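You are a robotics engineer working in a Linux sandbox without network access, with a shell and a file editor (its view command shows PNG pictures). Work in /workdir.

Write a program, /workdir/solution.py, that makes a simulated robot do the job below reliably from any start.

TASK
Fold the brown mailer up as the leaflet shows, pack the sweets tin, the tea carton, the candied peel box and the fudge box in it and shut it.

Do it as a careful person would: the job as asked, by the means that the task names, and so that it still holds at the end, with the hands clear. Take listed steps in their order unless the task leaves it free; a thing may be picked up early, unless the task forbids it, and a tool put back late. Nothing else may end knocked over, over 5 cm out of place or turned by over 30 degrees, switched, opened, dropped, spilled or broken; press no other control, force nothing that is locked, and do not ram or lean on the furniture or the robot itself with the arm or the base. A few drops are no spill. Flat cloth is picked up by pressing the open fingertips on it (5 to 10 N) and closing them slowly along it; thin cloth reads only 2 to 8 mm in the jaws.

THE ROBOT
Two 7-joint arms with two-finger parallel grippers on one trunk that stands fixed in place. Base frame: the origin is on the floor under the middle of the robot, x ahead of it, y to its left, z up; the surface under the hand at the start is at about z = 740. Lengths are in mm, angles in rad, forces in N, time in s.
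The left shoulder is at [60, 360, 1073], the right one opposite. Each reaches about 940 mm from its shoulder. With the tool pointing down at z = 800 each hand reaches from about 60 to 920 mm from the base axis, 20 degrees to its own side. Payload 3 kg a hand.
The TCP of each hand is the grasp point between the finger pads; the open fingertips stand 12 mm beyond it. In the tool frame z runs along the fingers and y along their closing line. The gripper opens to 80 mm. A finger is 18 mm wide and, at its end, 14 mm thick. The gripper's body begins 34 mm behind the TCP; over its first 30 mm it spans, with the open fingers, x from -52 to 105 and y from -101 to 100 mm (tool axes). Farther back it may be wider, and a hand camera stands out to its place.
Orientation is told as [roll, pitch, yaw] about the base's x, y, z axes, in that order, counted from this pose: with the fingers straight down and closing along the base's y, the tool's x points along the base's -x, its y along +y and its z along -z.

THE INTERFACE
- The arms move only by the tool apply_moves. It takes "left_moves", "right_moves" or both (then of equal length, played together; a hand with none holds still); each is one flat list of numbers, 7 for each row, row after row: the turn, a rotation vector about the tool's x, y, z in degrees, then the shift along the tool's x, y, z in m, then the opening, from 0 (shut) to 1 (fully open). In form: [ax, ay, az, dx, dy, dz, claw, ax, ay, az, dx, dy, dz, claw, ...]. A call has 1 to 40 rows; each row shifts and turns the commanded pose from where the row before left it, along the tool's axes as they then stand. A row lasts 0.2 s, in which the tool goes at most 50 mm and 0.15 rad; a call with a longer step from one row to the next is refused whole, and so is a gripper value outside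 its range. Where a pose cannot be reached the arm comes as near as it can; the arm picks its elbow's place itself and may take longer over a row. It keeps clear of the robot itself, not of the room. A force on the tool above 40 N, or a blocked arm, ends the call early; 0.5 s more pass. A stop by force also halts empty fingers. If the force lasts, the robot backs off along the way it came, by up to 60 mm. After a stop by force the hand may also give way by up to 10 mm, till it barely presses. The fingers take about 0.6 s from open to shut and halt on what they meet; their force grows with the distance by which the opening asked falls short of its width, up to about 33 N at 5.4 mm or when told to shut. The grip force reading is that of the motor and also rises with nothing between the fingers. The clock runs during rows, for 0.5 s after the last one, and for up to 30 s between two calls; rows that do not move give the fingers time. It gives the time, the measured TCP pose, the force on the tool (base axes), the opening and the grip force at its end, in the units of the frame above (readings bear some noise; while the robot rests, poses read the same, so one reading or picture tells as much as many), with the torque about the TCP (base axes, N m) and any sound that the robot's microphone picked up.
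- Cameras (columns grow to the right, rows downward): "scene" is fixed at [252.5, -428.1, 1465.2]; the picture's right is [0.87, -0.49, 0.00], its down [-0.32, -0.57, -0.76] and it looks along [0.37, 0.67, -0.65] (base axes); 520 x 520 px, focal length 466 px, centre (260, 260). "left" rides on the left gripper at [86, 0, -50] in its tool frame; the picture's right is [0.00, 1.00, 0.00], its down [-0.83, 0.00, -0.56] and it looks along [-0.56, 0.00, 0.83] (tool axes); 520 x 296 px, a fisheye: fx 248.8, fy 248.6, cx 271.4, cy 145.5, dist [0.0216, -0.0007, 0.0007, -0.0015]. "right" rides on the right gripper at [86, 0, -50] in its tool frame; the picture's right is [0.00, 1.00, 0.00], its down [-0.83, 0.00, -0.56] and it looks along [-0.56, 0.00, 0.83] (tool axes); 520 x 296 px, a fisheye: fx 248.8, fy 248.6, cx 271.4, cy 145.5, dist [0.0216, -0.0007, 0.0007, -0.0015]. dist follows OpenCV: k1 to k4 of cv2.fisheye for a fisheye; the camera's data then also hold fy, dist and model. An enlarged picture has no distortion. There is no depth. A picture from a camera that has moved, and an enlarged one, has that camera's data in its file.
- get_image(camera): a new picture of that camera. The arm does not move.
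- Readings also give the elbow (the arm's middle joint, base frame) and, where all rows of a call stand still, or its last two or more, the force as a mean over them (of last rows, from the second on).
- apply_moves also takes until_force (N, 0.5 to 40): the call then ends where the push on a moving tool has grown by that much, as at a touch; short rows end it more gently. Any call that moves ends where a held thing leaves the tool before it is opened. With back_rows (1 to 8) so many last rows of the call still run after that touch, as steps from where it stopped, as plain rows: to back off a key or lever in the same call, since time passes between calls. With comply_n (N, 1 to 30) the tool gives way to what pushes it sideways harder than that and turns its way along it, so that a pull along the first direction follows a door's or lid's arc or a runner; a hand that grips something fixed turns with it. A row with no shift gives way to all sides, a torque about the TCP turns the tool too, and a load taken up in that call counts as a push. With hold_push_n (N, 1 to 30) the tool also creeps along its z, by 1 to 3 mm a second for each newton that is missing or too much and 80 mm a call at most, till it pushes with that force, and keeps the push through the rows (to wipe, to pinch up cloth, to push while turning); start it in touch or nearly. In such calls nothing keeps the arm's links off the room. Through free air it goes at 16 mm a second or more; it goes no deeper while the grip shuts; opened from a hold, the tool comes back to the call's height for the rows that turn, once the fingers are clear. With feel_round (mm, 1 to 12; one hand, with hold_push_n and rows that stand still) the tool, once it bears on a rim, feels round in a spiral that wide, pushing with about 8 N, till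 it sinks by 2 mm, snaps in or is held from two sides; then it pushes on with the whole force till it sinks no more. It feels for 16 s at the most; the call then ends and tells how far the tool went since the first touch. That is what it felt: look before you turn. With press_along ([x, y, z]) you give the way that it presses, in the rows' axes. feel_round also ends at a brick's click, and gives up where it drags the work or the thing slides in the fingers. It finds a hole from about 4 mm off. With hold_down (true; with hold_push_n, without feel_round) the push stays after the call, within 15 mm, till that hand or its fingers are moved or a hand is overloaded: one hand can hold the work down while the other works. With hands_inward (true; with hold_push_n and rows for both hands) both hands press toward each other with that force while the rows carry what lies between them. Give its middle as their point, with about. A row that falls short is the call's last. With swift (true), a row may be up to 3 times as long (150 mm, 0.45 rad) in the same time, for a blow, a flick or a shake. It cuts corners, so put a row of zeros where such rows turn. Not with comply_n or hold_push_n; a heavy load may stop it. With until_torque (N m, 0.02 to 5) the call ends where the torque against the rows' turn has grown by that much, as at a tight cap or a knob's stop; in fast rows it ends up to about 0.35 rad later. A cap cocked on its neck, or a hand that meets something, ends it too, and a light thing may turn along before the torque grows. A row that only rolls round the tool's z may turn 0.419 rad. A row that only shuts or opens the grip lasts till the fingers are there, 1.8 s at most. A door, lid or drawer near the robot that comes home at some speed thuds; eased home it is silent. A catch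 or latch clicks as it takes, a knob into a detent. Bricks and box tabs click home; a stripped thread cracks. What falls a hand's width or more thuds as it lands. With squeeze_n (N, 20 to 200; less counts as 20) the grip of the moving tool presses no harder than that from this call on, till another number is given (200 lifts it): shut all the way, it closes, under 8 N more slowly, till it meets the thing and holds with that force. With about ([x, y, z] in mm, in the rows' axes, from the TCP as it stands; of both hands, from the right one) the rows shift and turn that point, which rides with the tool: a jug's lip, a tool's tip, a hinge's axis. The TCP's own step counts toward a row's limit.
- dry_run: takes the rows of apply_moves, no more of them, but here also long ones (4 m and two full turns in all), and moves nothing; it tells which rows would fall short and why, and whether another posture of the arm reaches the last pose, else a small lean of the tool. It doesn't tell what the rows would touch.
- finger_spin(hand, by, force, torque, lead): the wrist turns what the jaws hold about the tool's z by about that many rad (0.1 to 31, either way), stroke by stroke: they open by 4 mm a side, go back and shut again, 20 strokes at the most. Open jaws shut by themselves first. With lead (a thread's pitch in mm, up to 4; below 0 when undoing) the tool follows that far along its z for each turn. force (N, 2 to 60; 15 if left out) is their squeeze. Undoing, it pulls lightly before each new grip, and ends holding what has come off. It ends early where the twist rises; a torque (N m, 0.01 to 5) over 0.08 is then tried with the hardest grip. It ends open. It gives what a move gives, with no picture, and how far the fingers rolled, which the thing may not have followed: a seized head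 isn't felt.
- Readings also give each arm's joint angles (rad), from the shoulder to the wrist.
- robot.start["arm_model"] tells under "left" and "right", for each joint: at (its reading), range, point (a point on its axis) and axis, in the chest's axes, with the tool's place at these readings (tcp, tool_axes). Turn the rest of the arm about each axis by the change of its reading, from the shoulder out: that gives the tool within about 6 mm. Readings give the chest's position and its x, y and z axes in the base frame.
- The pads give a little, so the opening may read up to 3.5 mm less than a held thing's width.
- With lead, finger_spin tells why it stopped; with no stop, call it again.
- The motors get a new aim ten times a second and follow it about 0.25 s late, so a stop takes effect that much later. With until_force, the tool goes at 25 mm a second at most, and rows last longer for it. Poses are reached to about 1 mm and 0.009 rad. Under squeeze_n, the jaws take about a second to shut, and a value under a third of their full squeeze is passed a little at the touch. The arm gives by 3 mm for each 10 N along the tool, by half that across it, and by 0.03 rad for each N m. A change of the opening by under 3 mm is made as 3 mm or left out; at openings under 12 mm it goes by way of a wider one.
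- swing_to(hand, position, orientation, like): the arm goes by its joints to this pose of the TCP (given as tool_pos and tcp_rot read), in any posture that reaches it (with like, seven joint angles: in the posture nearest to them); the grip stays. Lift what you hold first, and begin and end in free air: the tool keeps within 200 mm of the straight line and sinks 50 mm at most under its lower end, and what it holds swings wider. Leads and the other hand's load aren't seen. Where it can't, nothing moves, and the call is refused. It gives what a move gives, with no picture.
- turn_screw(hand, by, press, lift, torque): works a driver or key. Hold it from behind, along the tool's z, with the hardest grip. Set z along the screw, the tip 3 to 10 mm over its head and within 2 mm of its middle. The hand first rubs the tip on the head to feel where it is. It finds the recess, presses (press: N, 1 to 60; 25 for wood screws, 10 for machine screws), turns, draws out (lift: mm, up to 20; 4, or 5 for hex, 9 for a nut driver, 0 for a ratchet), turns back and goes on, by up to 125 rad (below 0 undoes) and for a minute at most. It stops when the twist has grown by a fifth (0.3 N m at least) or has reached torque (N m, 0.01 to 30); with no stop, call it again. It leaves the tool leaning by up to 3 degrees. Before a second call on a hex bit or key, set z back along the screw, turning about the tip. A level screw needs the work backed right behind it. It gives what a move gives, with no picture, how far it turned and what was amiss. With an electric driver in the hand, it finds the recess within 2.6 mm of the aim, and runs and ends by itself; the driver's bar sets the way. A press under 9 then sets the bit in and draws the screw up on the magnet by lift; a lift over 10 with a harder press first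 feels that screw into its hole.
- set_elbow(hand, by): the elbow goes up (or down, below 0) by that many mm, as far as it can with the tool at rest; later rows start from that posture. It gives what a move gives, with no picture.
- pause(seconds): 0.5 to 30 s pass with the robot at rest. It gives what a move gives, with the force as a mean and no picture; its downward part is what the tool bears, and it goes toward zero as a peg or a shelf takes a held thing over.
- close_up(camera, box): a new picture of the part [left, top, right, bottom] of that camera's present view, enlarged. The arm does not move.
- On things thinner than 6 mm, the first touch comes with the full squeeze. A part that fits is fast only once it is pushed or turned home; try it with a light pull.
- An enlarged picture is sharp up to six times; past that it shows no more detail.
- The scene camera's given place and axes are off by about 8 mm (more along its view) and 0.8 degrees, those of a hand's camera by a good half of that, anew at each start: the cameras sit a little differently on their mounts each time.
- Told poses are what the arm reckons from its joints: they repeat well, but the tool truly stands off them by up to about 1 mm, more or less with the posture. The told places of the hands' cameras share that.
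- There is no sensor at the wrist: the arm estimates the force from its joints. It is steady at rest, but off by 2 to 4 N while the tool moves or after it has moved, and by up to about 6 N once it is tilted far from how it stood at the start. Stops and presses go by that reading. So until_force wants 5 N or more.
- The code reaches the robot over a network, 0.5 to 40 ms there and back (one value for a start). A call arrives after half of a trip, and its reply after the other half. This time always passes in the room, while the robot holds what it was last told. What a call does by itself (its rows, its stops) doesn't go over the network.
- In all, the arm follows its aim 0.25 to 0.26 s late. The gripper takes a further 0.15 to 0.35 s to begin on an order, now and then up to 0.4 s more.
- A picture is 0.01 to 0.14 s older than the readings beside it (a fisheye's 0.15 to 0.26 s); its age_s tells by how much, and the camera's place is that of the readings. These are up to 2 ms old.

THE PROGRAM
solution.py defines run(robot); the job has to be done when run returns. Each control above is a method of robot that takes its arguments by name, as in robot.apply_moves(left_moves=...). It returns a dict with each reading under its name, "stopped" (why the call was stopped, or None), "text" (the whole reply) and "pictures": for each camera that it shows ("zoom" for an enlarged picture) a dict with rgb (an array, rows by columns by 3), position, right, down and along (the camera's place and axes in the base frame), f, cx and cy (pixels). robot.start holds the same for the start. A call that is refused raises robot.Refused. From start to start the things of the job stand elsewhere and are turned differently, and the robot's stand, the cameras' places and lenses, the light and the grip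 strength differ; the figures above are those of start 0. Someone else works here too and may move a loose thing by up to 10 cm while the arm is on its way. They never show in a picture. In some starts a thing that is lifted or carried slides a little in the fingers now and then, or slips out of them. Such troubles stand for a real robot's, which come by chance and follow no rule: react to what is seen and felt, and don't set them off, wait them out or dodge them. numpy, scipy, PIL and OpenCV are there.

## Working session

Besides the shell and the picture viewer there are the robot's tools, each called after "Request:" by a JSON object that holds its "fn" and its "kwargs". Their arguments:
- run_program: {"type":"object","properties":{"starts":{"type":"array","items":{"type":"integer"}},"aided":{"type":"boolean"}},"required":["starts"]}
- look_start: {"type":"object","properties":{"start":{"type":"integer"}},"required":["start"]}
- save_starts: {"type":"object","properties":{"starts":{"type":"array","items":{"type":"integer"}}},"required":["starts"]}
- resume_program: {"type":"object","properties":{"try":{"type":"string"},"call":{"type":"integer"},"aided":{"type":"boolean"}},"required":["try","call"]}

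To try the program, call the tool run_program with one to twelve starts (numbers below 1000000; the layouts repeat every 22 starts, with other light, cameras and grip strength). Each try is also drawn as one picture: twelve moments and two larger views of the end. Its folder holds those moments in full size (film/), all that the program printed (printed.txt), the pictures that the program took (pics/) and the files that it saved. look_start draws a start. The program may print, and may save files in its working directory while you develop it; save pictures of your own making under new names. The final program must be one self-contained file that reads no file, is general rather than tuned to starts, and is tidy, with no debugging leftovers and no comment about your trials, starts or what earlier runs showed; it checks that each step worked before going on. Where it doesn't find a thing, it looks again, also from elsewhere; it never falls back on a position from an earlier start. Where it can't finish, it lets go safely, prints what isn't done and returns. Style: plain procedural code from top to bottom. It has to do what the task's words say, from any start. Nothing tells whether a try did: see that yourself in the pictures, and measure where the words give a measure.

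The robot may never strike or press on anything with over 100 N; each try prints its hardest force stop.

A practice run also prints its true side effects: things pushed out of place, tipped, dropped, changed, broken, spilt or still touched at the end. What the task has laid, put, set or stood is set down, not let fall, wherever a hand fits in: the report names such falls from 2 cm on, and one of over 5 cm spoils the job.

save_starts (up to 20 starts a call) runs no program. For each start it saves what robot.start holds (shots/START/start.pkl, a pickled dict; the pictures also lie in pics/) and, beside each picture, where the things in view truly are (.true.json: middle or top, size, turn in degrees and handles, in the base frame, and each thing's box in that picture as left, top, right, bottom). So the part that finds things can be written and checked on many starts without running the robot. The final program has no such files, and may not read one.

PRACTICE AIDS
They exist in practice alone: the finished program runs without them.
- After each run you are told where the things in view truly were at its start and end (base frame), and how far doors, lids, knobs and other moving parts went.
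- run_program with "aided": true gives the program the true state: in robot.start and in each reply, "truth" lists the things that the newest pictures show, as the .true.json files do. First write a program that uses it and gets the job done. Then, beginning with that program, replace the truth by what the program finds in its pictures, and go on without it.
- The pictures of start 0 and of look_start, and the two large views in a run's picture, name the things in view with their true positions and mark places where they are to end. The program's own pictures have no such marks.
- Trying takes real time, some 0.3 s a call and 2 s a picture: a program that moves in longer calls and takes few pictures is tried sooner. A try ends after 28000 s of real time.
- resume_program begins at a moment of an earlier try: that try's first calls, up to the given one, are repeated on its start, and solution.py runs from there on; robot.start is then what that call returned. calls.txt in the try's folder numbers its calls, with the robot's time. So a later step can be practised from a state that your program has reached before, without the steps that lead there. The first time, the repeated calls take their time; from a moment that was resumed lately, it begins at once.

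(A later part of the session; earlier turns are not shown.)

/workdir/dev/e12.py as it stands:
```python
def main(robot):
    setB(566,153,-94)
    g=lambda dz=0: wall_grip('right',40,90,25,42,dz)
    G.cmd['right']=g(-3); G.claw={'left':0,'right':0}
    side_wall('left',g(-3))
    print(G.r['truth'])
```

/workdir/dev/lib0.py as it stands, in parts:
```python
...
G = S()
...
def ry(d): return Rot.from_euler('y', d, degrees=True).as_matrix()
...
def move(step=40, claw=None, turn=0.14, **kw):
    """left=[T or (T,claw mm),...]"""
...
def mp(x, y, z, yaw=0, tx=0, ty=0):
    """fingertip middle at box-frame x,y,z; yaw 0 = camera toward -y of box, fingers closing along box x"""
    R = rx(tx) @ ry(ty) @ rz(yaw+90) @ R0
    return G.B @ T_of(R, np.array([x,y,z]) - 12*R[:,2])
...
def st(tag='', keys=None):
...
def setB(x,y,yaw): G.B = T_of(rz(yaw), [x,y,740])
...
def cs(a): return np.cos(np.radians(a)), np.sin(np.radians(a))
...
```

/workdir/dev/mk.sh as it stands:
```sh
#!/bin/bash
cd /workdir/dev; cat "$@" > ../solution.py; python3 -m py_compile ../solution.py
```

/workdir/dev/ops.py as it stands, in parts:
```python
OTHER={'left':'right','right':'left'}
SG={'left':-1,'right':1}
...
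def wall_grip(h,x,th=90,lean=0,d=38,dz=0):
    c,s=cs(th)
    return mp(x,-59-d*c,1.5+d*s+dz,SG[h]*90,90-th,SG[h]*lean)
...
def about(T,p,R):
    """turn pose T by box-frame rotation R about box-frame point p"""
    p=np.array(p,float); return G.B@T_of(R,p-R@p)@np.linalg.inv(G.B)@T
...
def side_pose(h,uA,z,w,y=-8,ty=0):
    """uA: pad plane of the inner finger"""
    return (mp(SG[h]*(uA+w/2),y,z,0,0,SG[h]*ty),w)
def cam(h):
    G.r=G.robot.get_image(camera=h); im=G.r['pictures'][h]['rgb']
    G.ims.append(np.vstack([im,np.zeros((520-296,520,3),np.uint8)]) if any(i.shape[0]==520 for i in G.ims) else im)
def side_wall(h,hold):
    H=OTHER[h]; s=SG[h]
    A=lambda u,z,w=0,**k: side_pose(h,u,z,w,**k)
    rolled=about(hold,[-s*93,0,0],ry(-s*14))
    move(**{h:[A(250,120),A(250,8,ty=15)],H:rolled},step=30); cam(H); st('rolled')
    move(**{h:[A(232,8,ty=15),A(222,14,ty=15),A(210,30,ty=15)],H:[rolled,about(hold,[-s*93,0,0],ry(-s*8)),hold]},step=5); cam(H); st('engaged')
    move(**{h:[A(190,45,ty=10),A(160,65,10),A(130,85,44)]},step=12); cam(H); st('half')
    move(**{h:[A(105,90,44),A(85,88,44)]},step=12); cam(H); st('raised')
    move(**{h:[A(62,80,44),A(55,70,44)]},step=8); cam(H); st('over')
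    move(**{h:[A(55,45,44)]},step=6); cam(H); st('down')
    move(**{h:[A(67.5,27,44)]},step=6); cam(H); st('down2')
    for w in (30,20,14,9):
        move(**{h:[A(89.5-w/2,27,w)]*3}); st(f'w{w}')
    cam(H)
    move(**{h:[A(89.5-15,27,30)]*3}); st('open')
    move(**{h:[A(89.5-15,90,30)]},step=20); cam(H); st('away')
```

Request:
{"fn": "resume_program", "kwargs": {"try": "021_start2", "call": 31, "aided": true}}

```text
start 2: the program ran to its end; ended at 68 s after 2 calls; force stops 1, the hardest at 40 N; side effects: gift box front is still touched; picture: runs/022_start2/film.png
truly, at the start (base frame, mm): brown mailer middle [563.0, 153.0, 741.0], turned -95.0 degrees; sweets tin middle [544.0, 437.0, 750.0], turned -1.0 degrees; brown mailer inside top [567.0, 153.0, 743.0], turned -95.0 degrees; tea carton middle [644.0, 496.0, 750.0], turned 43.0 degrees; candied peel box middle [753.0, 469.0, 749.0], turned 83.0 degrees; fudge box middle [745.0, 365.0, 750.0], turned 179.0 degrees; brown mailer right wall top middle [549.0, -6.0, 741.0], turned to 0.0 degrees (shut 90.0, open 0.0); brown mailer right outer wall middle [552.0, 29.0, 741.0], turned to -0.0 degrees (shut 90.0, open 0.0); brown mailer right inner wall middle [546.0, -40.0, 741.0], turned to 0.0 degrees (shut 90.0, open 0.0); brown mailer right back ear middle [642.0, 30.0, 741.0], turned to 0.0 degrees (shut 90.0, open 0.0); brown mailer left inner wall middle [581.0, 347.0, 741.0], turned to 0.0 degrees (shut 90.0, open 0.0); brown mailer right front ear middle [464.0, 46.0, 741.0], turned to -0.0 degrees (shut 90.0, open 0.0); holder side middle [567.0, -185.0, 766.0], turned -90.0 degrees; brown mailer left wall top middle [578.0, 313.0, 741.0], turned to 0.0 degrees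 (shut 90.0, open 0.0); brown mailer left front ear middle [485.0, 277.0, 741.0], turned to -0.0 degrees (shut 90.0, open 0.0); brown mailer right lid wing middle [733.0, 32.0, 741.0], turned to 0.0 degrees (shut 90.0, open 0.0)
truly, at the end (base frame, mm): brown mailer middle [565.0, 144.0, 755.0], turned -94.0 degrees; sweets tin middle [542.0, 445.0, 750.0], turned 3.0 degrees; brown mailer inside top [569.0, 144.0, 756.0], turned -94.0 degrees; tea carton middle [644.0, 496.0, 750.0], turned 43.0 degrees; candied peel box middle [753.0, 469.0, 749.0], turned 83.0 degrees; fudge box middle [745.0, 365.0, 750.0], turned 179.0 degrees; brown mailer front wall middle [506.0, 145.0, 786.0], turned to 89.4 degrees (shut 90.0, open 0.0); brown mailer left inner wall middle [578.0, 337.0, 774.0], turned to -0.0 degrees (shut 90.0, open 0.0); brown mailer right front ear middle [498.0, 30.0, 773.0], turned to -0.7 degrees (shut 90.0, open 0.0); brown mailer left wall top middle [576.0, 303.0, 771.0], turned to -0.0 degrees (shut 90.0, open 0.0); brown mailer right outer wall middle [557.0, 20.0, 743.0], turned to 2.4 degrees (shut 90.0, open 0.0); brown mailer left front ear middle [537.0, 228.0, 794.0], turned to 100.0 degrees (shut 90.0, open 0.0); brown mailer left outer wall middle [573.0, 268.0, 767.0], turned to 0.0 degrees (shut 90.0, open 0.0); brown mailer right wall top middle [555.0, -15.0, 742.0], turned to 2.4 degrees (shut 90.0, open 0.0); brown mailer back wall middle [656.0, 138.0, 755.0], turned to -0.2 degrees (shut 90.0, open 0.0); brown mailer right inner wall middle [552.0, -49.0, 742.0], turned to 1.0 degrees (shut 90.0, open 0.0)
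truly, parts that move: brown mailer right wall top turns from 90 (shut) to 0 (open) degrees: 0 at the start, 0 to 2.4 on the way, 2.4 at the end; brown mailer right outer wall turns from 90 (shut) to 0 (open) degrees: -0 at the start, -0 to 2.4 on the way, 2.4 at the end; brown mailer right inner wall turns from 90 (shut) to 0 (open) degrees: 0 at the start, 0 to 1 on the way, 1 at the end; brown mailer right back ear turns from 90 (shut) to 0 (open) degrees: 0 at the start, 0 to 0.1 on the way, 0.1 at the end; brown mailer left inner wall turns from 90 (shut) to 0 (open) degrees: 0 at the start, 0 to 0 on the way, -0 at the end; brown mailer right front ear turns from 90 (shut) to 0 (open) degrees: -0 at the start, -9.8 to -0 on the way, -0.7 at the end; brown mailer left wall top turns from 90 (shut) to 0 (open) degrees: 0 at the start, 0 to 0 on the way, -0 at the end; brown mailer left front ear turns from 90 (shut) to 0 (open) degrees: -0 at the start, -0.7 to 172 on the way, 100 at the end
STOPPED stopped in row 16 (left hand): the force on the tool passed its limit at 40 N (the readings are from after the stop); the commanded pose is now the measured one ['stops so far: 1, the hardest at 40 N', 'stopped in row 16 (left hand): the force on the tool passed its limit at 40 N (the readings are from after the stop); the commanded pose is now the measured one']
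[fail] t=68.0 |l [-248.2   -8.3   22.8] F[-1 -1  0] o2.1/0 |r [ 51.1 -59.7  54.1] F[1 1 0] o3.0/30 fw=89 rfe=-1 row=2 lfe=100 rwt=2 riw=1 M[ 9.  -0.4 15. ] -94/6
aborted
```

```bash
cd /workdir && sed -i 's/\[A(250,120),A(250,8,ty=15)\],H:rolled/[A(232,120),A(236,12,ty=15)],H:[rolled,rolled]/; s/A(232,8,ty=15),A(222,14,ty=15),A(210,30,ty=15)/A(226,12,ty=15),A(220,16,ty=15),A(210,30,ty=15)/' dev/ops.py && sed -i '/print(G.r/d' dev/e12.py && sh dev/mk.sh lib0.py ops.py e12.py
```

```text
(no output)
```

Request:
{"fn": "resume_program", "kwargs": {"try": "021_start2", "call": 31, "aided": true}}

```text
start 2: the program crashed; ended at 68 s after 3 calls; force stops 0; side effects: gift box front is still touched; picture: runs/023_start2/film.png
truly, at the start (base frame, mm): brown mailer middle [563.0, 153.0, 741.0], turned -95.0 degrees; sweets tin middle [544.0, 437.0, 750.0], turned -1.0 degrees; brown mailer inside top [567.0, 153.0, 743.0], turned -95.0 degrees; tea carton middle [644.0, 496.0, 750.0], turned 43.0 degrees; candied peel box middle [753.0, 469.0, 749.0], turned 83.0 degrees; fudge box middle [745.0, 365.0, 750.0], turned 179.0 degrees; brown mailer right wall top middle [549.0, -6.0, 741.0], turned to 0.0 degrees (shut 90.0, open 0.0); brown mailer right outer wall middle [552.0, 29.0, 741.0], turned to -0.0 degrees (shut 90.0, open 0.0); brown mailer right inner wall middle [546.0, -40.0, 741.0], turned to 0.0 degrees (shut 90.0, open 0.0); brown mailer right back ear middle [642.0, 30.0, 741.0], turned to 0.0 degrees (shut 90.0, open 0.0); brown mailer left inner wall middle [581.0, 347.0, 741.0], turned to 0.0 degrees (shut 90.0, open 0.0); brown mailer right front ear middle [464.0, 46.0, 741.0], turned to -0.0 degrees (shut 90.0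, open 0.0); holder side middle [567.0, -185.0, 766.0], turned -90.0 degrees; brown mailer left wall top middle [578.0, 313.0, 741.0], turned to 0.0 degrees (shut 90.0, open 0.0); brown mailer left front ear middle [485.0, 277.0, 741.0], turned to -0.0 degrees (shut 90.0, open 0.0); brown mailer right lid wing middle [733.0, 32.0, 741.0], turned to 0.0 degrees (shut 90.0, open 0.0)
truly, at the end (base frame, mm): brown mailer middle [565.0, 145.0, 755.0], turned -94.0 degrees; sweets tin middle [544.0, 437.0, 750.0], turned -1.0 degrees; brown mailer inside top [569.0, 144.0, 756.0], turned -94.0 degrees; tea carton middle [644.0, 496.0, 750.0], turned 43.0 degrees; candied peel box middle [753.0, 469.0, 749.0], turned 83.0 degrees; fudge box middle [745.0, 365.0, 750.0], turned 179.0 degrees; brown mailer front wall middle [506.0, 145.0, 786.0], turned to 89.8 degrees (shut 90.0, open 0.0); brown mailer left inner wall middle [578.0, 337.0, 775.0], turned to -0.0 degrees (shut 90.0, open 0.0); brown mailer right front ear middle [497.0, 30.0, 773.0], turned to -0.7 degrees (shut 90.0, open 0.0); brown mailer left wall top middle [575.0, 303.0, 771.0], turned to -0.0 degrees (shut 90.0, open 0.0); brown mailer right outer wall middle [556.0, 21.0, 743.0], turned to 2.5 degrees (shut 90.0, open 0.0); brown mailer left outer wall middle [573.0, 269.0, 768.0], turned to 0.0 degrees (shut 90.0, open 0.0); brown mailer left front ear middle [537.0, 229.0, 794.0], turned to 100.0 degrees (shut 90.0, open 0.0); brown mailer right wall top middle [554.0, -14.0, 741.0], turned to 3.2 degrees (shut 90.0, open 0.0); brown mailer left back ear middle [661.0, 254.0, 767.0], turned to 0.0 degrees (shut 90.0, open 0.0); brown mailer back wall middle [655.0, 139.0, 755.0], turned to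 -0.3 degrees (shut 90.0, open 0.0)
truly, parts that move: brown mailer right wall top turns from 90 (shut) to 0 (open) degrees: 0 at the start, 0 to 3.2 on the way, 3.2 at the end; brown mailer right outer wall turns from 90 (shut) to 0 (open) degrees: -0 at the start, -0 to 2.5 on the way, 2.5 at the end; brown mailer right inner wall turns from 90 (shut) to 0 (open) degrees: 0 at the start, 0 to 0.5 on the way, 0.5 at the end; brown mailer right back ear turns from 90 (shut) to 0 (open) degrees: 0 at the start, 0 to 0 on the way, 0 at the end; brown mailer left inner wall turns from 90 (shut) to 0 (open) degrees: 0 at the start, 0 to 0 on the way, -0 at the end; brown mailer right front ear turns from 90 (shut) to 0 (open) degrees: -0 at the start, -0.7 to -0 on the way, -0.7 at the end; brown mailer left wall top turns from 90 (shut) to 0 (open) degrees: 0 at the start, 0 to 0 on the way, -0 at the end; brown mailer left front ear turns from 90 (shut) to 0 (open) degrees: -0 at the start, -0 to 100 on the way, 100 at the end
Traceback (most recent call last):
  File "solution.py", line 114, in run
    try: main(robot)
         ~~~~^^^^^^^
  File "solution.py", line 211, in main
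    side_wall('left',g(-3))
    ~~~~~~~~~^^^^^^^^^^^^^^
  File "solution.py", line 195, in side_wall
    move(**{h:[A(232,120),A(236,12,ty=15)],H:[rolled,rolled]},step=30); cam(H); st('rolled')
                                                                                ~~^^^^^^^^^^
  File "solution.py", line 84, in st
    r = G.r; s = f"[{tag}] t={r['clock']}"
                              ~^^^^^^^^^
KeyError: 'clock'
```

```bash
cd /workdir && sed -i "s/G.r=G.robot.get_image(camera=h); im=G.r\['pictures'\]\[h\]\['rgb'\]/r=G.robot.get_image(camera=h); im=r['pictures'][h]['rgb']; G.r['truth']=r.get('truth',[])/" dev/ops.py && sh dev/mk.sh lib0.py ops.py e12.py
```

```text
(no output)
```

Request:
{"fn": "resume_program", "kwargs": {"try": "021_start2", "call": 31, "aided": true}}

```text
start 2: the program ran to its end; ended at 87 s after 23 calls; force stops 0; side effects: gift box front is still touched; picture: runs/024_start2/film.png
truly, at the start (base frame, mm): brown mailer middle [563.0, 153.0, 741.0], turned -95.0 degrees; sweets tin middle [544.0, 437.0, 750.0], turned -1.0 degrees; brown mailer inside top [567.0, 153.0, 743.0], turned -95.0 degrees; tea carton middle [644.0, 496.0, 750.0], turned 43.0 degrees; candied peel box middle [753.0, 469.0, 749.0], turned 83.0 degrees; fudge box middle [745.0, 365.0, 750.0], turned 179.0 degrees; brown mailer right wall top middle [549.0, -6.0, 741.0], turned to 0.0 degrees (shut 90.0, open 0.0); brown mailer right outer wall middle [552.0, 29.0, 741.0], turned to -0.0 degrees (shut 90.0, open 0.0); brown mailer right inner wall middle [546.0, -40.0, 741.0], turned to 0.0 degrees (shut 90.0, open 0.0); brown mailer right back ear middle [642.0, 30.0, 741.0], turned to 0.0 degrees (shut 90.0, open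 0.0); brown mailer left inner wall middle [581.0, 347.0, 741.0], turned to 0.0 degrees (shut 90.0, open 0.0); brown mailer right front ear middle [464.0, 46.0, 741.0], turned to -0.0 degrees (shut 90.0, open 0.0); holder side middle [567.0, -185.0, 766.0], turned -90.0 degrees; brown mailer left wall top middle [578.0, 313.0, 741.0], turned to 0.0 degrees (shut 90.0, open 0.0); brown mailer left front ear middle [485.0, 277.0, 741.0], turned to -0.0 degrees (shut 90.0, open 0.0); brown mailer right lid wing middle [733.0, 32.0, 741.0], turned to 0.0 degrees (shut 90.0, open 0.0)
truly, at the end (base frame, mm): brown mailer middle [565.0, 153.0, 742.0], turned -94.0 degrees; brown mailer inside top [569.0, 152.0, 743.0], turned -94.0 degrees; candied peel box middle [753.0, 469.0, 749.0], turned 83.0 degrees; fudge box middle [745.0, 365.0, 750.0], turned 179.0 degrees; brown mailer left inner wall middle [572.0, 260.0, 813.0], turned to 76.2 degrees (shut 90.0, open 0.0); brown mailer front wall middle [506.0, 157.0, 773.0], turned to 89.6 degrees (shut 90.0, open 0.0); brown mailer left wall top middle [574.0, 286.0, 794.0], turned to 22.5 degrees (shut 90.0, open 0.0); brown mailer left front ear middle [538.0, 245.0, 772.0], turned to 89.0 degrees (shut 90.0, open 0.0); brown mailer right front ear middle [497.0, 41.0, 772.0], turned to -0.7 degrees (shut 90.0, open 0.0); brown mailer left outer wall middle [573.0, 266.0, 766.0], turned to 51.3 degrees (shut 90.0, open 0.0); brown mailer right outer wall middle [556.0, 28.0, 742.0], turned to 0.5 degrees (shut 90.0, open 0.0); brown mailer right wall top middle [554.0, -7.0, 742.0], turned to 1.2 degrees (shut 90.0, open 0.0); brown mailer left back ear middle [662.0, 262.0, 742.0], turned to 0.9 degrees (shut 90.0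, open 0.0); brown mailer back wall middle [655.0, 146.0, 742.0], turned to -0.1 degrees (shut 90.0, open 0.0); brown mailer right inner wall middle [551.0, -41.0, 743.0], turned to 0.5 degrees (shut 90.0, open 0.0); brown mailer right back ear middle [646.0, 30.0, 742.0], turned to 1.3 degrees (shut 90.0, open 0.0)
truly, parts that move: brown mailer right wall top turns from 90 (shut) to 0 (open) degrees: 0 at the start, 0 to 3.3 on the way, 1.2 at the end; brown mailer right outer wall turns from 90 (shut) to 0 (open) degrees: -0 at the start, -0 to 2.5 on the way, 0.5 at the end; brown mailer right inner wall turns from 90 (shut) to 0 (open) degrees: 0 at the start, 0 to 0.5 on the way, 0.5 at the end; brown mailer right back ear turns from 90 (shut) to 0 (open) degrees: 0 at the start, 0 to 1.3 on the way, 1.3 at the end; brown mailer left inner wall turns from 90 (shut) to 0 (open) degrees: 0 at the start, 0 to 135.5 on the way, 76.2 at the end; brown mailer right front ear turns from 90 (shut) to 0 (open) degrees: -0 at the start, -0.7 to -0 on the way, -0.7 at the end; brown mailer left wall top turns from 90 (shut) to 0 (open) degrees: 0 at the start, 0 to 50.4 on the way, 22.5 at the end; brown mailer left front ear turns from 90 (shut) to 0 (open) degrees: -0 at the start, -0 to 100 on the way, 89 at the end
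[rolled] t=67.8 |l [-234.9   -7.8   11.7] F[ 0 -2  1] o0.0/20 |r [ 51.7 -60.1  54.4] F[2 1 3] o3.0/30 fw=90 rfe=-1 row=2 lfe=100 rwt=3 riw=0 M[ 9.  -0.4 15. ] -94/6
[engaged] t=70.0 |l [-212.    -7.4   31.3] F[-5  0  3] o0.0/21 |r [ 42.  -59.4  43.6] F[10 -1  7] o3.0/30 liw=22 fw=90 lwt=24 rfe=-1 lfe=100 rwt=1 lbe=1 riw=0 M[ 3.1 -0.8  1. ] -94/0
[half] t=72.2 |l [-152.1   -8.1   85.1] F[-1 -1  1] o44.2/0 |r [ 41.  -59.5  43.4] F[4 0 5] o2.8/30 liw=67 fw=90 lwt=22 rfe=-1 low=40 lfe=100 rwt=1 lbe=1 riw=0 M[2.  0.1 1. ] -94/0
[raised] t=73.7 |l [-106.6   -8.4   88.5] F[-2 -1  0] o44.2/0 |r [ 40.4 -60.   43.4] F[2 0 4] o2.8/30 liw=64 lwt=21 fw=90 low=70 rfe=-1 lfe=100 lbe=1 rwt=1 riw=0 M[ 1.1 -0.9  1. ] -94/0
[over] t=75.5 |l [-76.4  -8.   70.1] F[-1 -1  3] o44.2/0 |r [ 40.2 -60.1  43.4] F[ 2 -1  6] o2.8/30 lwt=24 liw=69 fw=90 low=91 lfe=100 rfe=-1 lbe=1 rwt=1 riw=0 M[ 1.1 -0.9  1. ] -94/0
[down] t=77.1 |l [-76.3  -8.1  46.1] F[0 0 3] o44.4/0 |r [ 40.2 -60.1  43.4] F[1 1 4] o2.8/30 liw=103 lwt=24 low=90 lfe=100 fw=90 rfe=-1 lbe=1 rwt=1 riw=0 M[ 1.1 -0.9  1. ] -94/0
[down2] t=78.4 |l [-88.3  -8.6  27.1] F[1 0 2] o44.4/1 |r [ 39.5 -60.2  43.5] F[-1  1  4] o2.8/30 low=90 liw=130 lfe=90 lwt=22 fw=90 rfe=-1 lbe=1 rwt=1 riw=0 M[ 0.1 -1.   1. ] -94/0
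[w30] t=80.0 |l [-87.9  -8.7  26.7] F[3 0 1] o30.8/2 |r [ 38.5 -60.8  43.3] F[-3  0  5] o2.8/30 low=90 liw=136 lfe=90 lwt=23 fw=90 rfe=-1 lbe=1 rwt=1 riw=0 M[-0.9 -1.1  2. ] -94/0
[w20] t=81.5 |l [-87.5  -9.4  26.2] F[ 4 -2  0] o20.7/3 |r [ 37.5 -60.6  43.5] F[-5  0  4] o2.8/30 liw=134 low=91 lfe=90 lwt=29 fw=90 rfe=-1 lbe=1 rwt=1 riw=0 M[-1.9 -1.1  2. ] -94/0
[w14] t=82.9 |l [-88.1  -8.7  26.7] F[ 2 -1  0] o15.4/8 |r [ 37.9 -60.4  43.7] F[-4  0  5] o2.8/30 liw=130 low=90 lfe=90 lwt=39 fw=90 rfe=-1 lbe=1 rwt=1 riw=0 M[-1.9 -1.1  2. ] -94/0
[w9] t=84.4 |l [-89.5  -8.3  26.1] F[-2  0  1] o10.8/10 |r [ 39.1 -60.3  43.5] F[-1  1  5] o2.8/30 liw=126 low=90 lfe=90 lwt=50 fw=90 rfe=-1 lbe=1 row=0 rwt=1 riw=0 M[ 0.1 -1.   2. ] -94/0
[open] t=85.8 |l [-88.2  -8.5  27.2] F[-1  0  1] o29.9/0 |r [ 39.  -60.6  43.3] F[0 2 4] o2.8/30 low=90 liw=123 lfe=90 lwt=38 fw=90 rfe=-1 lbe=1 row=0 rwt=1 riw=0 M[ 0.1 -1.   2. ] -94/0
[away] t=87.1 |l [-88.8  -8.7  89.9] F[ 0  1 -1] o29.7/0 |r [ 39.6 -60.4  43.3] F[1 0 6] o2.8/30 liw=76 fw=90 lwt=22 lfe=89 rfe=-1 low=51 row=0 rwt=1 lbe=1 riw=0 M[ 0.1 -1.   2. ] -94/0
```

View /workdir/runs/024_start2/sheet.png

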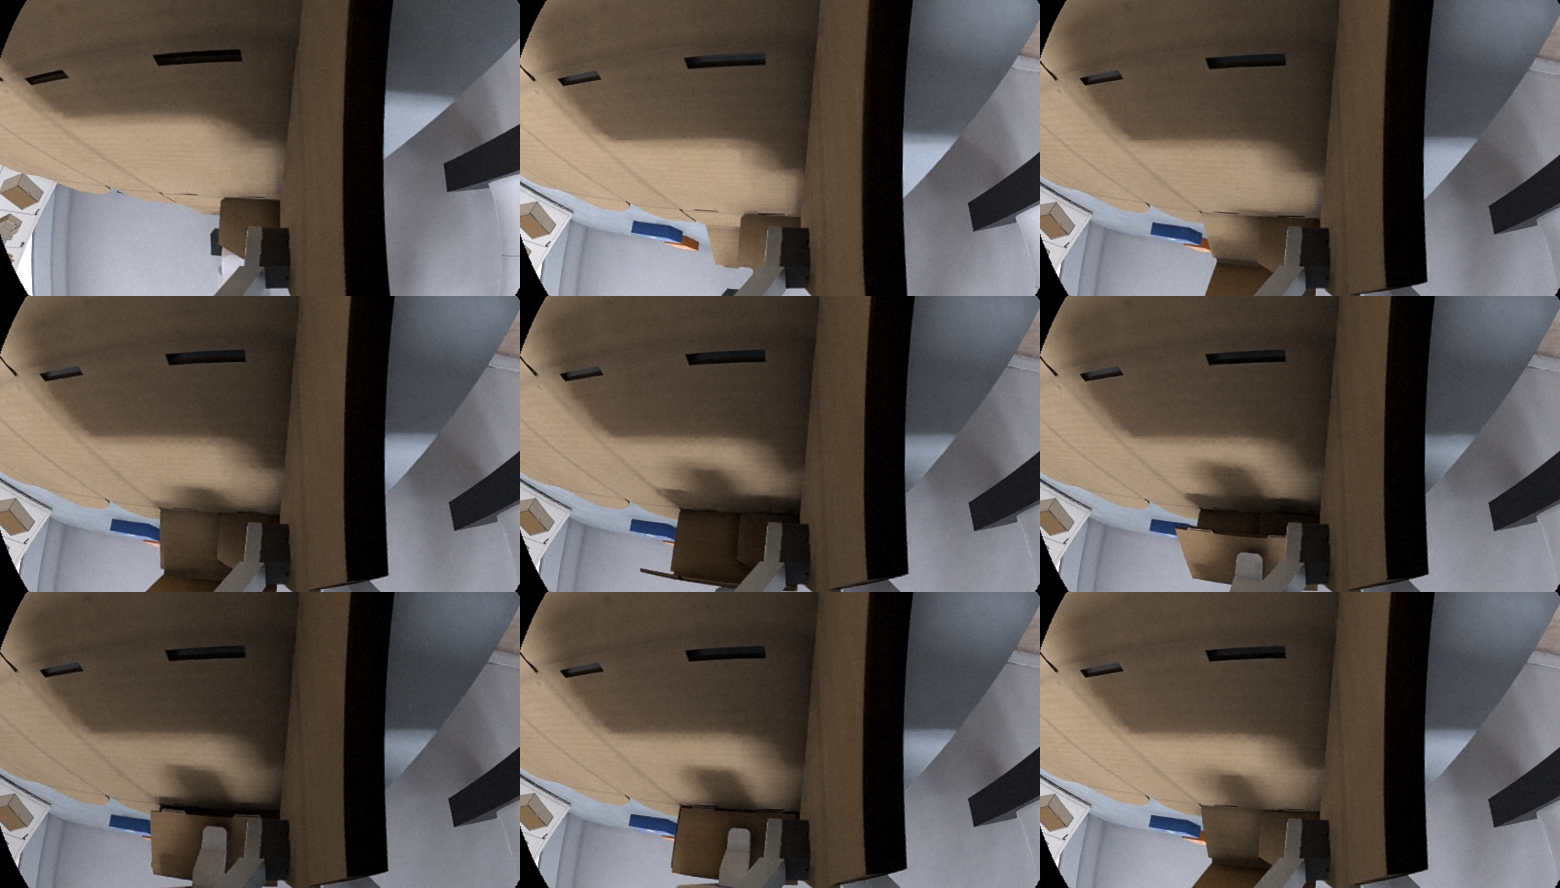

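```bash
cd /workdir && tail -24 runs/024_start2/calls.txt | tr '\n' ';' && cat > dev/e13.py <<'E'
def main(robot):
    setB(566,153,-94)
    g=lambda dz=0: wall_grip('right',40,90,25,42,dz)
    h='left';H='right'
    A=lambda u,z,w=0,**k: side_pose(h,u,z,w,**k)
    G.cmd['right']=g(-3); G.cmd['left']=A(85,27,9)[0]; G.claw={'left':9/80,'right':0}
    for z in (25,23,21,19,17,15):
        move(**{h:[A(85,z,9)]},step=2); cam(H); st(f'z{z}')
    move(**{h:[A(89.5-15,20,30)]*3}); st('open')
    move(**{h:[A(89.5-15,90,30)]},step=20); cam(H); st('away')
E
sh dev/mk.sh lib0.py ops.py e13.py
```

```text
31 64.0 s apply_moves;32 64.0 s get_image;33 67.8 s apply_moves;34 67.8 s get_image;35 70.0 s apply_moves;36 70.0 s get_image;37 72.2 s apply_moves;38 72.2 s get_image;39 73.7 s apply_moves;40 73.8 s get_image;41 75.5 s apply_moves;42 75.5 s get_image;43 77.1 s apply_moves;44 77.1 s get_image;45 78.4 s apply_moves;46 78.5 s get_image;47 80.0 s apply_moves;48 81.5 s apply_moves;49 82.9 s apply_moves;50 84.4 s apply_moves;51 84.5 s get_image;52 85.8 s apply_moves;53 87.1 s apply_moves;54 87.2 s get_image;
```

Request:
{"fn": "resume_program", "kwargs": {"try": "024_start2", "call": 50, "aided": true}}

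```text
start 2: the program ran to its end; ended at 94 s after 16 calls; force stops 0; side effects: gift box front is still touched; picture: runs/025_start2/film.png
truly, at the start (base frame, mm): brown mailer middle [563.0, 153.0, 741.0], turned -95.0 degrees; sweets tin middle [544.0, 437.0, 750.0], turned -1.0 degrees; brown mailer inside top [567.0, 153.0, 743.0], turned -95.0 degrees; tea carton middle [644.0, 496.0, 750.0], turned 43.0 degrees; candied peel box middle [753.0, 469.0, 749.0], turned 83.0 degrees; fudge box middle [745.0, 365.0, 750.0], turned 179.0 degrees; brown mailer right wall top middle [549.0, -6.0, 741.0], turned to 0.0 degrees (shut 90.0, open 0.0); brown mailer right outer wall middle [552.0, 29.0, 741.0], turned to -0.0 degrees (shut 90.0, open 0.0); brown mailer right inner wall middle [546.0, -40.0, 741.0], turned to 0.0 degrees (shut 90.0, open 0.0); brown mailer right back ear middle [642.0, 30.0, 741.0], turned to 0.0 degrees (shut 90.0, open 0.0); brown mailer left inner wall middle [581.0, 347.0, 741.0], turned to 0.0 degrees (shut 90.0, open 0.0); brown mailer right front ear middle [464.0, 46.0, 741.0], turned to -0.0 degrees (shut 90.0, open 0.0); holder side middle [567.0, -185.0, 766.0], turned -90.0 degrees; brown mailer left wall top middle [578.0, 313.0, 741.0], turned to 0.0 degrees (shut 90.0, open 0.0); brown mailer left front ear middle [485.0, 277.0, 741.0], turned to -0.0 degrees (shut 90.0, open 0.0); brown mailer right lid wing middle [733.0, 32.0, 741.0], turned to 0.0 degrees (shut 90.0, open 0.0)
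truly, at the end (base frame, mm): brown mailer middle [565.0, 152.0, 742.0], turned -94.0 degrees; brown mailer inside top [569.0, 152.0, 743.0], turned -94.0 degrees; candied peel box middle [753.0, 469.0, 749.0], turned 83.0 degrees; fudge box middle [745.0, 365.0, 750.0], turned 179.0 degrees; brown mailer left inner wall middle [572.0, 256.0, 808.0], turned to 76.2 degrees (shut 90.0, open 0.0); brown mailer front wall middle [506.0, 156.0, 773.0], turned to 89.6 degrees (shut 90.0, open 0.0); brown mailer left wall top middle [574.0, 284.0, 795.0], turned to 32.5 degrees (shut 90.0, open 0.0); brown mailer left front ear middle [539.0, 245.0, 772.0], turned to 89.1 degrees (shut 90.0, open 0.0); brown mailer right front ear middle [497.0, 41.0, 772.0], turned to -0.6 degrees (shut 90.0, open 0.0); brown mailer left outer wall middle [573.0, 265.0, 767.0], turned to 51.7 degrees (shut 90.0, open 0.0); brown mailer right outer wall middle [556.0, 28.0, 742.0], turned to 0.5 degrees (shut 90.0, open 0.0); brown mailer right wall top middle [553.0, -7.0, 742.0], turned to 1.2 degrees (shut 90.0, open 0.0); brown mailer left back ear middle [662.0, 262.0, 742.0], turned to 0.9 degrees (shut 90.0, open 0.0); brown mailer back wall middle [655.0, 146.0, 742.0], turned to -0.0 degrees (shut 90.0, open 0.0); brown mailer right inner wall middle [551.0, -41.0, 743.0], turned to 0.5 degrees (shut 90.0, open 0.0); brown mailer right back ear middle [646.0, 30.0, 742.0], turned to 1.3 degrees (shut 90.0, open 0.0)
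truly, parts that move: brown mailer right wall top turns from 90 (shut) to 0 (open) degrees: 0 at the start, 0 to 3.3 on the way, 1.2 at the end; brown mailer right outer wall turns from 90 (shut) to 0 (open) degrees: -0 at the start, -0 to 2.5 on the way, 0.5 at the end; brown mailer right inner wall turns from 90 (shut) to 0 (open) degrees: 0 at the start, 0 to 0.5 on the way, 0.5 at the end; brown mailer right back ear turns from 90 (shut) to 0 (open) degrees: 0 at the start, 0 to 1.3 on the way, 1.3 at the end; brown mailer left inner wall turns from 90 (shut) to 0 (open) degrees: 0 at the start, 0 to 135.5 on the way, 76.2 at the end; brown mailer right front ear turns from 90 (shut) to 0 (open) degrees: -0 at the start, -0.7 to -0 on the way, -0.6 at the end; brown mailer left wall top turns from 90 (shut) to 0 (open) degrees: 0 at the start, 0 to 58.9 on the way, 32.5 at the end; brown mailer left front ear turns from 90 (shut) to 0 (open) degrees: -0 at the start, -0 to 100 on the way, 89.1 at the end
[z25] t=85.7 |l [-88.9  -8.2  25. ] F[-2 -1  3] o10.1/8 |r [ 39.7 -60.5  43.3] F[1 1 5] o2.8/30 liw=124 low=90 lfe=90 lwt=54 fw=90 rfe=-1 lbe=1 row=0 rwt=1 riw=0 M[ 1.1 -0.9  1. ] -94/0
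[z23] t=87.0 |l [-89.   -8.3  24.8] F[-3 -2  5] o9.9/6 |r [ 39.7 -60.5  43.3] F[ 1 -1  7] o2.8/30 liw=122 low=90 lfe=90 lwt=56 fw=90 rfe=-1 lbe=1 row=0 rwt=1 riw=0 M[ 1.1 -0.9  1. ] -94/0
[z21] t=87.8 |l [-89.3  -8.   24.2] F[-2 -3  8] o9.7/5 |r [ 39.7 -60.5  43.3] F[0 1 4] o2.8/30 liw=122 low=90 lfe=90 lwt=57 fw=90 rfe=-1 lbe=1 row=0 rwt=1 riw=0 M[ 1.1 -0.9  1. ] -94/0
STOPPED stopped in row 1 (left hand): the held thing left the tool; the commanded pose is now the measured one ['stopped in row 1 (left hand): the held thing left the tool; the commanded pose is now the measured one']
[z19] t=89.8 |l [-89.1  -7.8  23.1] F[ 0 -1  1] o8.7/30 |r [ 40.  -60.6  43.3] F[0 1 2] o2.8/30 liw=121 low=90 lfe=90 lwt=59 fw=90 rfe=-1 lbe=1 row=0 rwt=1 riw=0 M[ 1.1 -0.9  2. ] -94/0
[z17] t=91.2 |l [-89.3  -7.7  23.1] F[ 0 -7 15] o8.7/30 |r [ 39.8 -60.6  43.5] F[-1  1  1] o2.8/30 low=90 liw=121 lfe=90 lwt=59 fw=90 rfe=-1 lbe=1 row=0 rwt=1 riw=0 M[ 1.1 -0.9  2. ] -94/0
[z15] t=92.0 |l [-89.3  -7.6  23.1] F[ 0 -9 20] o8.7/30 |r [ 39.8 -60.6  43.5] F[-1  2  1] o2.8/30 low=90 liw=121 lfe=90 lwt=59 fw=90 rfe=-1 lbe=1 row=0 rwt=1 riw=0 M[ 1.1 -0.9  2. ] -94/0
[open] t=93.1 |l [-89.1  -7.3  23. ] F[-1 -4  8] o29.9/1 |r [ 39.8 -60.4  43.3] F[0 1 1] o2.8/30 low=90 liw=108 lfe=90 lwt=59 fw=90 rfe=-1 lbe=1 row=0 rwt=1 riw=0 M[ 1.1 -0.9  1. ] -94/0
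[away] t=94.5 |l [-89.9  -7.4  90. ] F[ 1 -1  2] o29.9/0 |r [ 39.9 -60.6  43.3] F[2 2 1] o2.8/30 liw=76 fw=90 lwt=32 lfe=89 rfe=-1 low=52 row=0 rwt=1 lbe=1 riw=0 M[ 1.1 -0.9  2. ] -94/0
```

```bash
cd /workdir && cat > dev/e13.py <<'E'
def main(robot):
    setB(566,153,-94)
    g=lambda dz=0: wall_grip('right',40,90,25,42,dz)
    h='left';H='right'
    A=lambda u,z,w=0,**k: side_pose(h,u,z,w,**k)
    G.cmd['right']=g(-3); G.cmd['left']=A(89.5-7,27,14)[0]; G.claw={'left':14/80,'right':0}
    w=11
    move(**{h:[A(89-w/2,27,w)]*3}); cam(H); st('w')
    for z in (22,19,16,13,11,9):
        move(**{h:[A(89-w/2,z,w)]*2},step=2); st(f'z{z}')
    cam(H)
    move(**{h:[A(89.5-15,20,30)]*3}); st('open')
    move(**{h:[A(89.5-15,90,30)]},step=20); cam(H); st('away')
E
sh dev/mk.sh lib0.py ops.py e13.py
```

```text
(no output)
```

Request:
{"fn": "resume_program", "kwargs": {"try": "024_start2", "call": 49, "aided": true}}

```text
start 2: the program ran to its end; ended at 97 s after 13 calls; force stops 0; side effects: gift box front is still touched; picture: runs/026_start2/film.png
truly, at the start (base frame, mm): brown mailer middle [563.0, 153.0, 741.0], turned -95.0 degrees; sweets tin middle [544.0, 437.0, 750.0], turned -1.0 degrees; brown mailer inside top [567.0, 153.0, 743.0], turned -95.0 degrees; tea carton middle [644.0, 496.0, 750.0], turned 43.0 degrees; candied peel box middle [753.0, 469.0, 749.0], turned 83.0 degrees; fudge box middle [745.0, 365.0, 750.0], turned 179.0 degrees; brown mailer right wall top middle [549.0, -6.0, 741.0], turned to 0.0 degrees (shut 90.0, open 0.0); brown mailer right outer wall middle [552.0, 29.0, 741.0], turned to -0.0 degrees (shut 90.0, open 0.0); brown mailer right inner wall middle [546.0, -40.0, 741.0], turned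 to 0.0 degrees (shut 90.0, open 0.0); brown mailer right back ear middle [642.0, 30.0, 741.0], turned to 0.0 degrees (shut 90.0, open 0.0); brown mailer left inner wall middle [581.0, 347.0, 741.0], turned to 0.0 degrees (shut 90.0, open 0.0); brown mailer right front ear middle [464.0, 46.0, 741.0], turned to -0.0 degrees (shut 90.0, open 0.0); holder side middle [567.0, -185.0, 766.0], turned -90.0 degrees; brown mailer left wall top middle [578.0, 313.0, 741.0], turned to 0.0 degrees (shut 90.0, open 0.0); brown mailer left front ear middle [485.0, 277.0, 741.0], turned to -0.0 degrees (shut 90.0, open 0.0); brown mailer right lid wing middle [733.0, 32.0, 741.0], turned to 0.0 degrees (shut 90.0, open 0.0)
truly, at the end (base frame, mm): brown mailer middle [565.0, 152.0, 742.0], turned -94.0 degrees; brown mailer inside top [569.0, 152.0, 743.0], turned -94.0 degrees; candied peel box middle [753.0, 469.0, 749.0], turned 83.0 degrees; fudge box middle [745.0, 365.0, 750.0], turned 179.0 degrees; brown mailer left inner wall middle [572.0, 255.0, 809.0], turned to 76.2 degrees (shut 90.0, open 0.0); brown mailer front wall middle [506.0, 156.0, 773.0], turned to 89.6 degrees (shut 90.0, open 0.0); brown mailer left wall top middle [574.0, 284.0, 795.0], turned to 32.9 degrees (shut 90.0, open 0.0); brown mailer left front ear middle [539.0, 245.0, 773.0], turned to 88.9 degrees (shut 90.0, open 0.0); brown mailer right front ear middle [497.0, 41.0, 772.0], turned to -0.6 degrees (shut 90.0, open 0.0); brown mailer left outer wall middle [573.0, 265.0, 767.0], turned to 51.8 degrees (shut 90.0, open 0.0); brown mailer right outer wall middle [556.0, 28.0, 742.0], turned to 0.7 degrees (shut 90.0, open 0.0); brown mailer right wall top middle [554.0, -7.0, 742.0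], turned to 1.2 degrees (shut 90.0, open 0.0); brown mailer left back ear middle [662.0, 262.0, 743.0], turned to 0.9 degrees (shut 90.0, open 0.0); brown mailer back wall middle [655.0, 146.0, 742.0], turned to -0.0 degrees (shut 90.0, open 0.0); brown mailer right inner wall middle [551.0, -41.0, 743.0], turned to 0.5 degrees (shut 90.0, open 0.0); brown mailer right back ear middle [646.0, 30.0, 742.0], turned to 1.3 degrees (shut 90.0, open 0.0)
truly, parts that move: brown mailer right wall top turns from 90 (shut) to 0 (open) degrees: 0 at the start, 0 to 3.3 on the way, 1.2 at the end; brown mailer right outer wall turns from 90 (shut) to 0 (open) degrees: -0 at the start, -0 to 2.5 on the way, 0.7 at the end; brown mailer right inner wall turns from 90 (shut) to 0 (open) degrees: 0 at the start, 0 to 0.5 on the way, 0.5 at the end; brown mailer right back ear turns from 90 (shut) to 0 (open) degrees: 0 at the start, 0 to 1.3 on the way, 1.3 at the end; brown mailer left inner wall turns from 90 (shut) to 0 (open) degrees: 0 at the start, 0 to 135.5 on the way, 76.2 at the end; brown mailer right front ear turns from 90 (shut) to 0 (open) degrees: -0 at the start, -0.7 to -0 on the way, -0.6 at the end; brown mailer left wall top turns from 90 (shut) to 0 (open) degrees: 0 at the start, 0 to 61.2 on the way, 32.9 at the end; brown mailer left front ear turns from 90 (shut) to 0 (open) degrees: -0 at the start, -0 to 100 on the way, 88.9 at the end
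[w] t=85.7 |l [-88.6  -8.4  27.1] F[-2  1  1] o12.2/6 |r [ 39.3 -60.6  43.6] F[ 1 -1  6] o2.8/30 liw=126 low=90 lfe=90 lwt=49 fw=90 rfe=-1 lbe=1 row=0 rwt=1 riw=0 M[ 0.1 -1.   2. ] -94/1
[z22] t=87.1 |l [-88.4  -8.1  24.9] F[-2 -3  7] o11.5/5 |r [ 39.6 -60.5  43.2] F[0 1 4] o2.8/30 liw=124 low=90 lfe=90 lwt=51 fw=90 rfe=-1 lbe=1 row=0 rwt=1 riw=0 M[ 0.1 -1.   1. ] -94/0
STOPPED stopped in row 3 (left hand): the held thing left the tool; the commanded pose is now the measured one ['stopped in row 3 (left hand): the held thing left the tool; the commanded pose is now the measured one']
[z19] t=89.0 |l [-89.1  -7.7  23.3] F[-1 -1 -1] o8.7/30 |r [ 40.2 -60.5  43.5] F[1 0 1] o2.8/30 liw=123 low=90 lfe=90 lwt=56 fw=90 rfe=-1 lbe=1 row=0 rwt=1 riw=0 M[ 1.1 -0.9  2. ] -94/0
[z16] t=90.5 |l [-89.3  -7.5  23.2] F[-1 -7 17] o8.7/30 |r [ 40.  -60.4  43.6] F[0 1 1] o2.8/30 liw=122 low=90 lfe=90 lwt=57 fw=90 rfe=-1 lbe=1 row=0 rwt=1 riw=0 M[ 1.1 -0.9  2. ] -94/0
[z13] t=91.6 |l [-89.3  -7.4  23.1] F[ -2 -11  25] o8.7/30 |r [ 40.  -60.3  43.6] F[0 2 0] o2.8/30 liw=122 low=90 lfe=90 lwt=58 fw=90 rfe=-1 lbe=1 row=0 rwt=1 riw=0 M[ 1.1 -0.9  2. ] -94/0
[z11] t=92.6 |l [-89.3  -7.4  23. ] F[ -2 -12  29] o8.7/30 |r [ 40.  -60.3  43.6] F[0 2 0] o2.8/30 liw=121 low=90 lfe=90 lwt=58 fw=90 rfe=-1 lbe=1 row=0 rwt=1 riw=0 M[ 1.1 -0.9  2. ] -94/0
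[z9] t=93.5 |l [-89.2  -7.3  22.9] F[ -2 -12  33] o8.7/30 |r [ 40.  -60.3  43.6] F[0 2 0] o2.8/30 low=90 liw=121 lfe=90 lwt=59 fw=90 rfe=-1 lbe=1 row=0 rwt=1 riw=0 M[ 1.1 -0.9  2. ] -94/0
[open] t=94.7 |l [-89.5  -7.2  22.8] F[ 0 -1  7] o29.9/0 |r [ 40.1 -60.5  43.4] F[1 0 0] o2.8/30 low=90 liw=106 lfe=90 lwt=61 fw=90 rfe=-1 lbe=1 row=0 rwt=1 riw=0 M[ 1.1 -0.9  1. ] -94/0
[away] t=96.8 |l [-90.4  -7.8  89.5] F[0 0 0] o29.9/0 |r [ 40.  -60.5  43.6] F[1 0 2] o2.8/30 liw=76 fw=90 lwt=33 lfe=89 rfe=-1 low=52 row=1 rwt=1 lbe=1 riw=0 M[ 1.1 -0.9  2. ] -94/0
```

```bash
cd /workdir && python - <<'E'
s=open('dev/ops.py').read()
i=s.index('def side_wall')
s=s[:i]+'''def side_wall(h,hold):
    H=OTHER[h]; s=SG[h]
    A=lambda u,z,w=0,**k: side_pose(h,u,z,w,**k)
    def arc(th,w=0,r=126,low=10,ty=15):
        c,sn=cs(th); u=93+r*c+1.5*sn; z=1.5+r*sn
        c2,s2=cs(ty); d=14+w/2
        return (mp(s*(u+d*c2-low*s2),-8,z-d*s2-low*c2,0,0,s*ty),w)
    rolled=about(hold,[-s*93,0,0],ry(-s*14))
    move(**{h:[A(232,120),A(234,18,ty=15)],H:[rolled,rolled]},step=30); cam(H); st('rolled')
    move(**{h:[A(224,20,ty=15),arc(16)],H:[rolled,hold]},step=5); cam(H); st('engaged')
    move(**{h:[arc(t) for t in (24,32,40)]},step=12); cam(H); st('40')
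    move(**{h:[arc(50,10),arc(60,25),arc(70,44,ty=8),arc(80,44,low=25,ty=0)]},step=12); cam(H); st('80')
    move(**{h:[A(109,88,44)]},step=12); cam(H); st('raised')
    move(**{h:[A(98,84,44),A(89,78,44)]},step=5); cam(H); st('over1')
    move(**{h:[A(80,70,44),A(72,66,44)]},step=5); cam(H); st('over2')
    move(**{h:[A(64,60,44),A(62,42,44)]},step=6); cam(H); st('down')
    move(**{h:[A(67.5,27,44)]},step=6); cam(H); st('down2')
    for w in (30,20,14,11):
        move(**{h:[A(89.5-w/2,27,w)]*3}); st(f'w{w}')
    cam(H)
    move(**{h:[A(89.5-15,27,30)]*3}); st('open')
    move(**{h:[A(89.5-15,90,30)]},step=20); cam(H); st('away')
'''
open('dev/ops.py','w').write(s)
E
sh dev/mk.sh lib0.py ops.py e12.py
```

```text
(no output)
```

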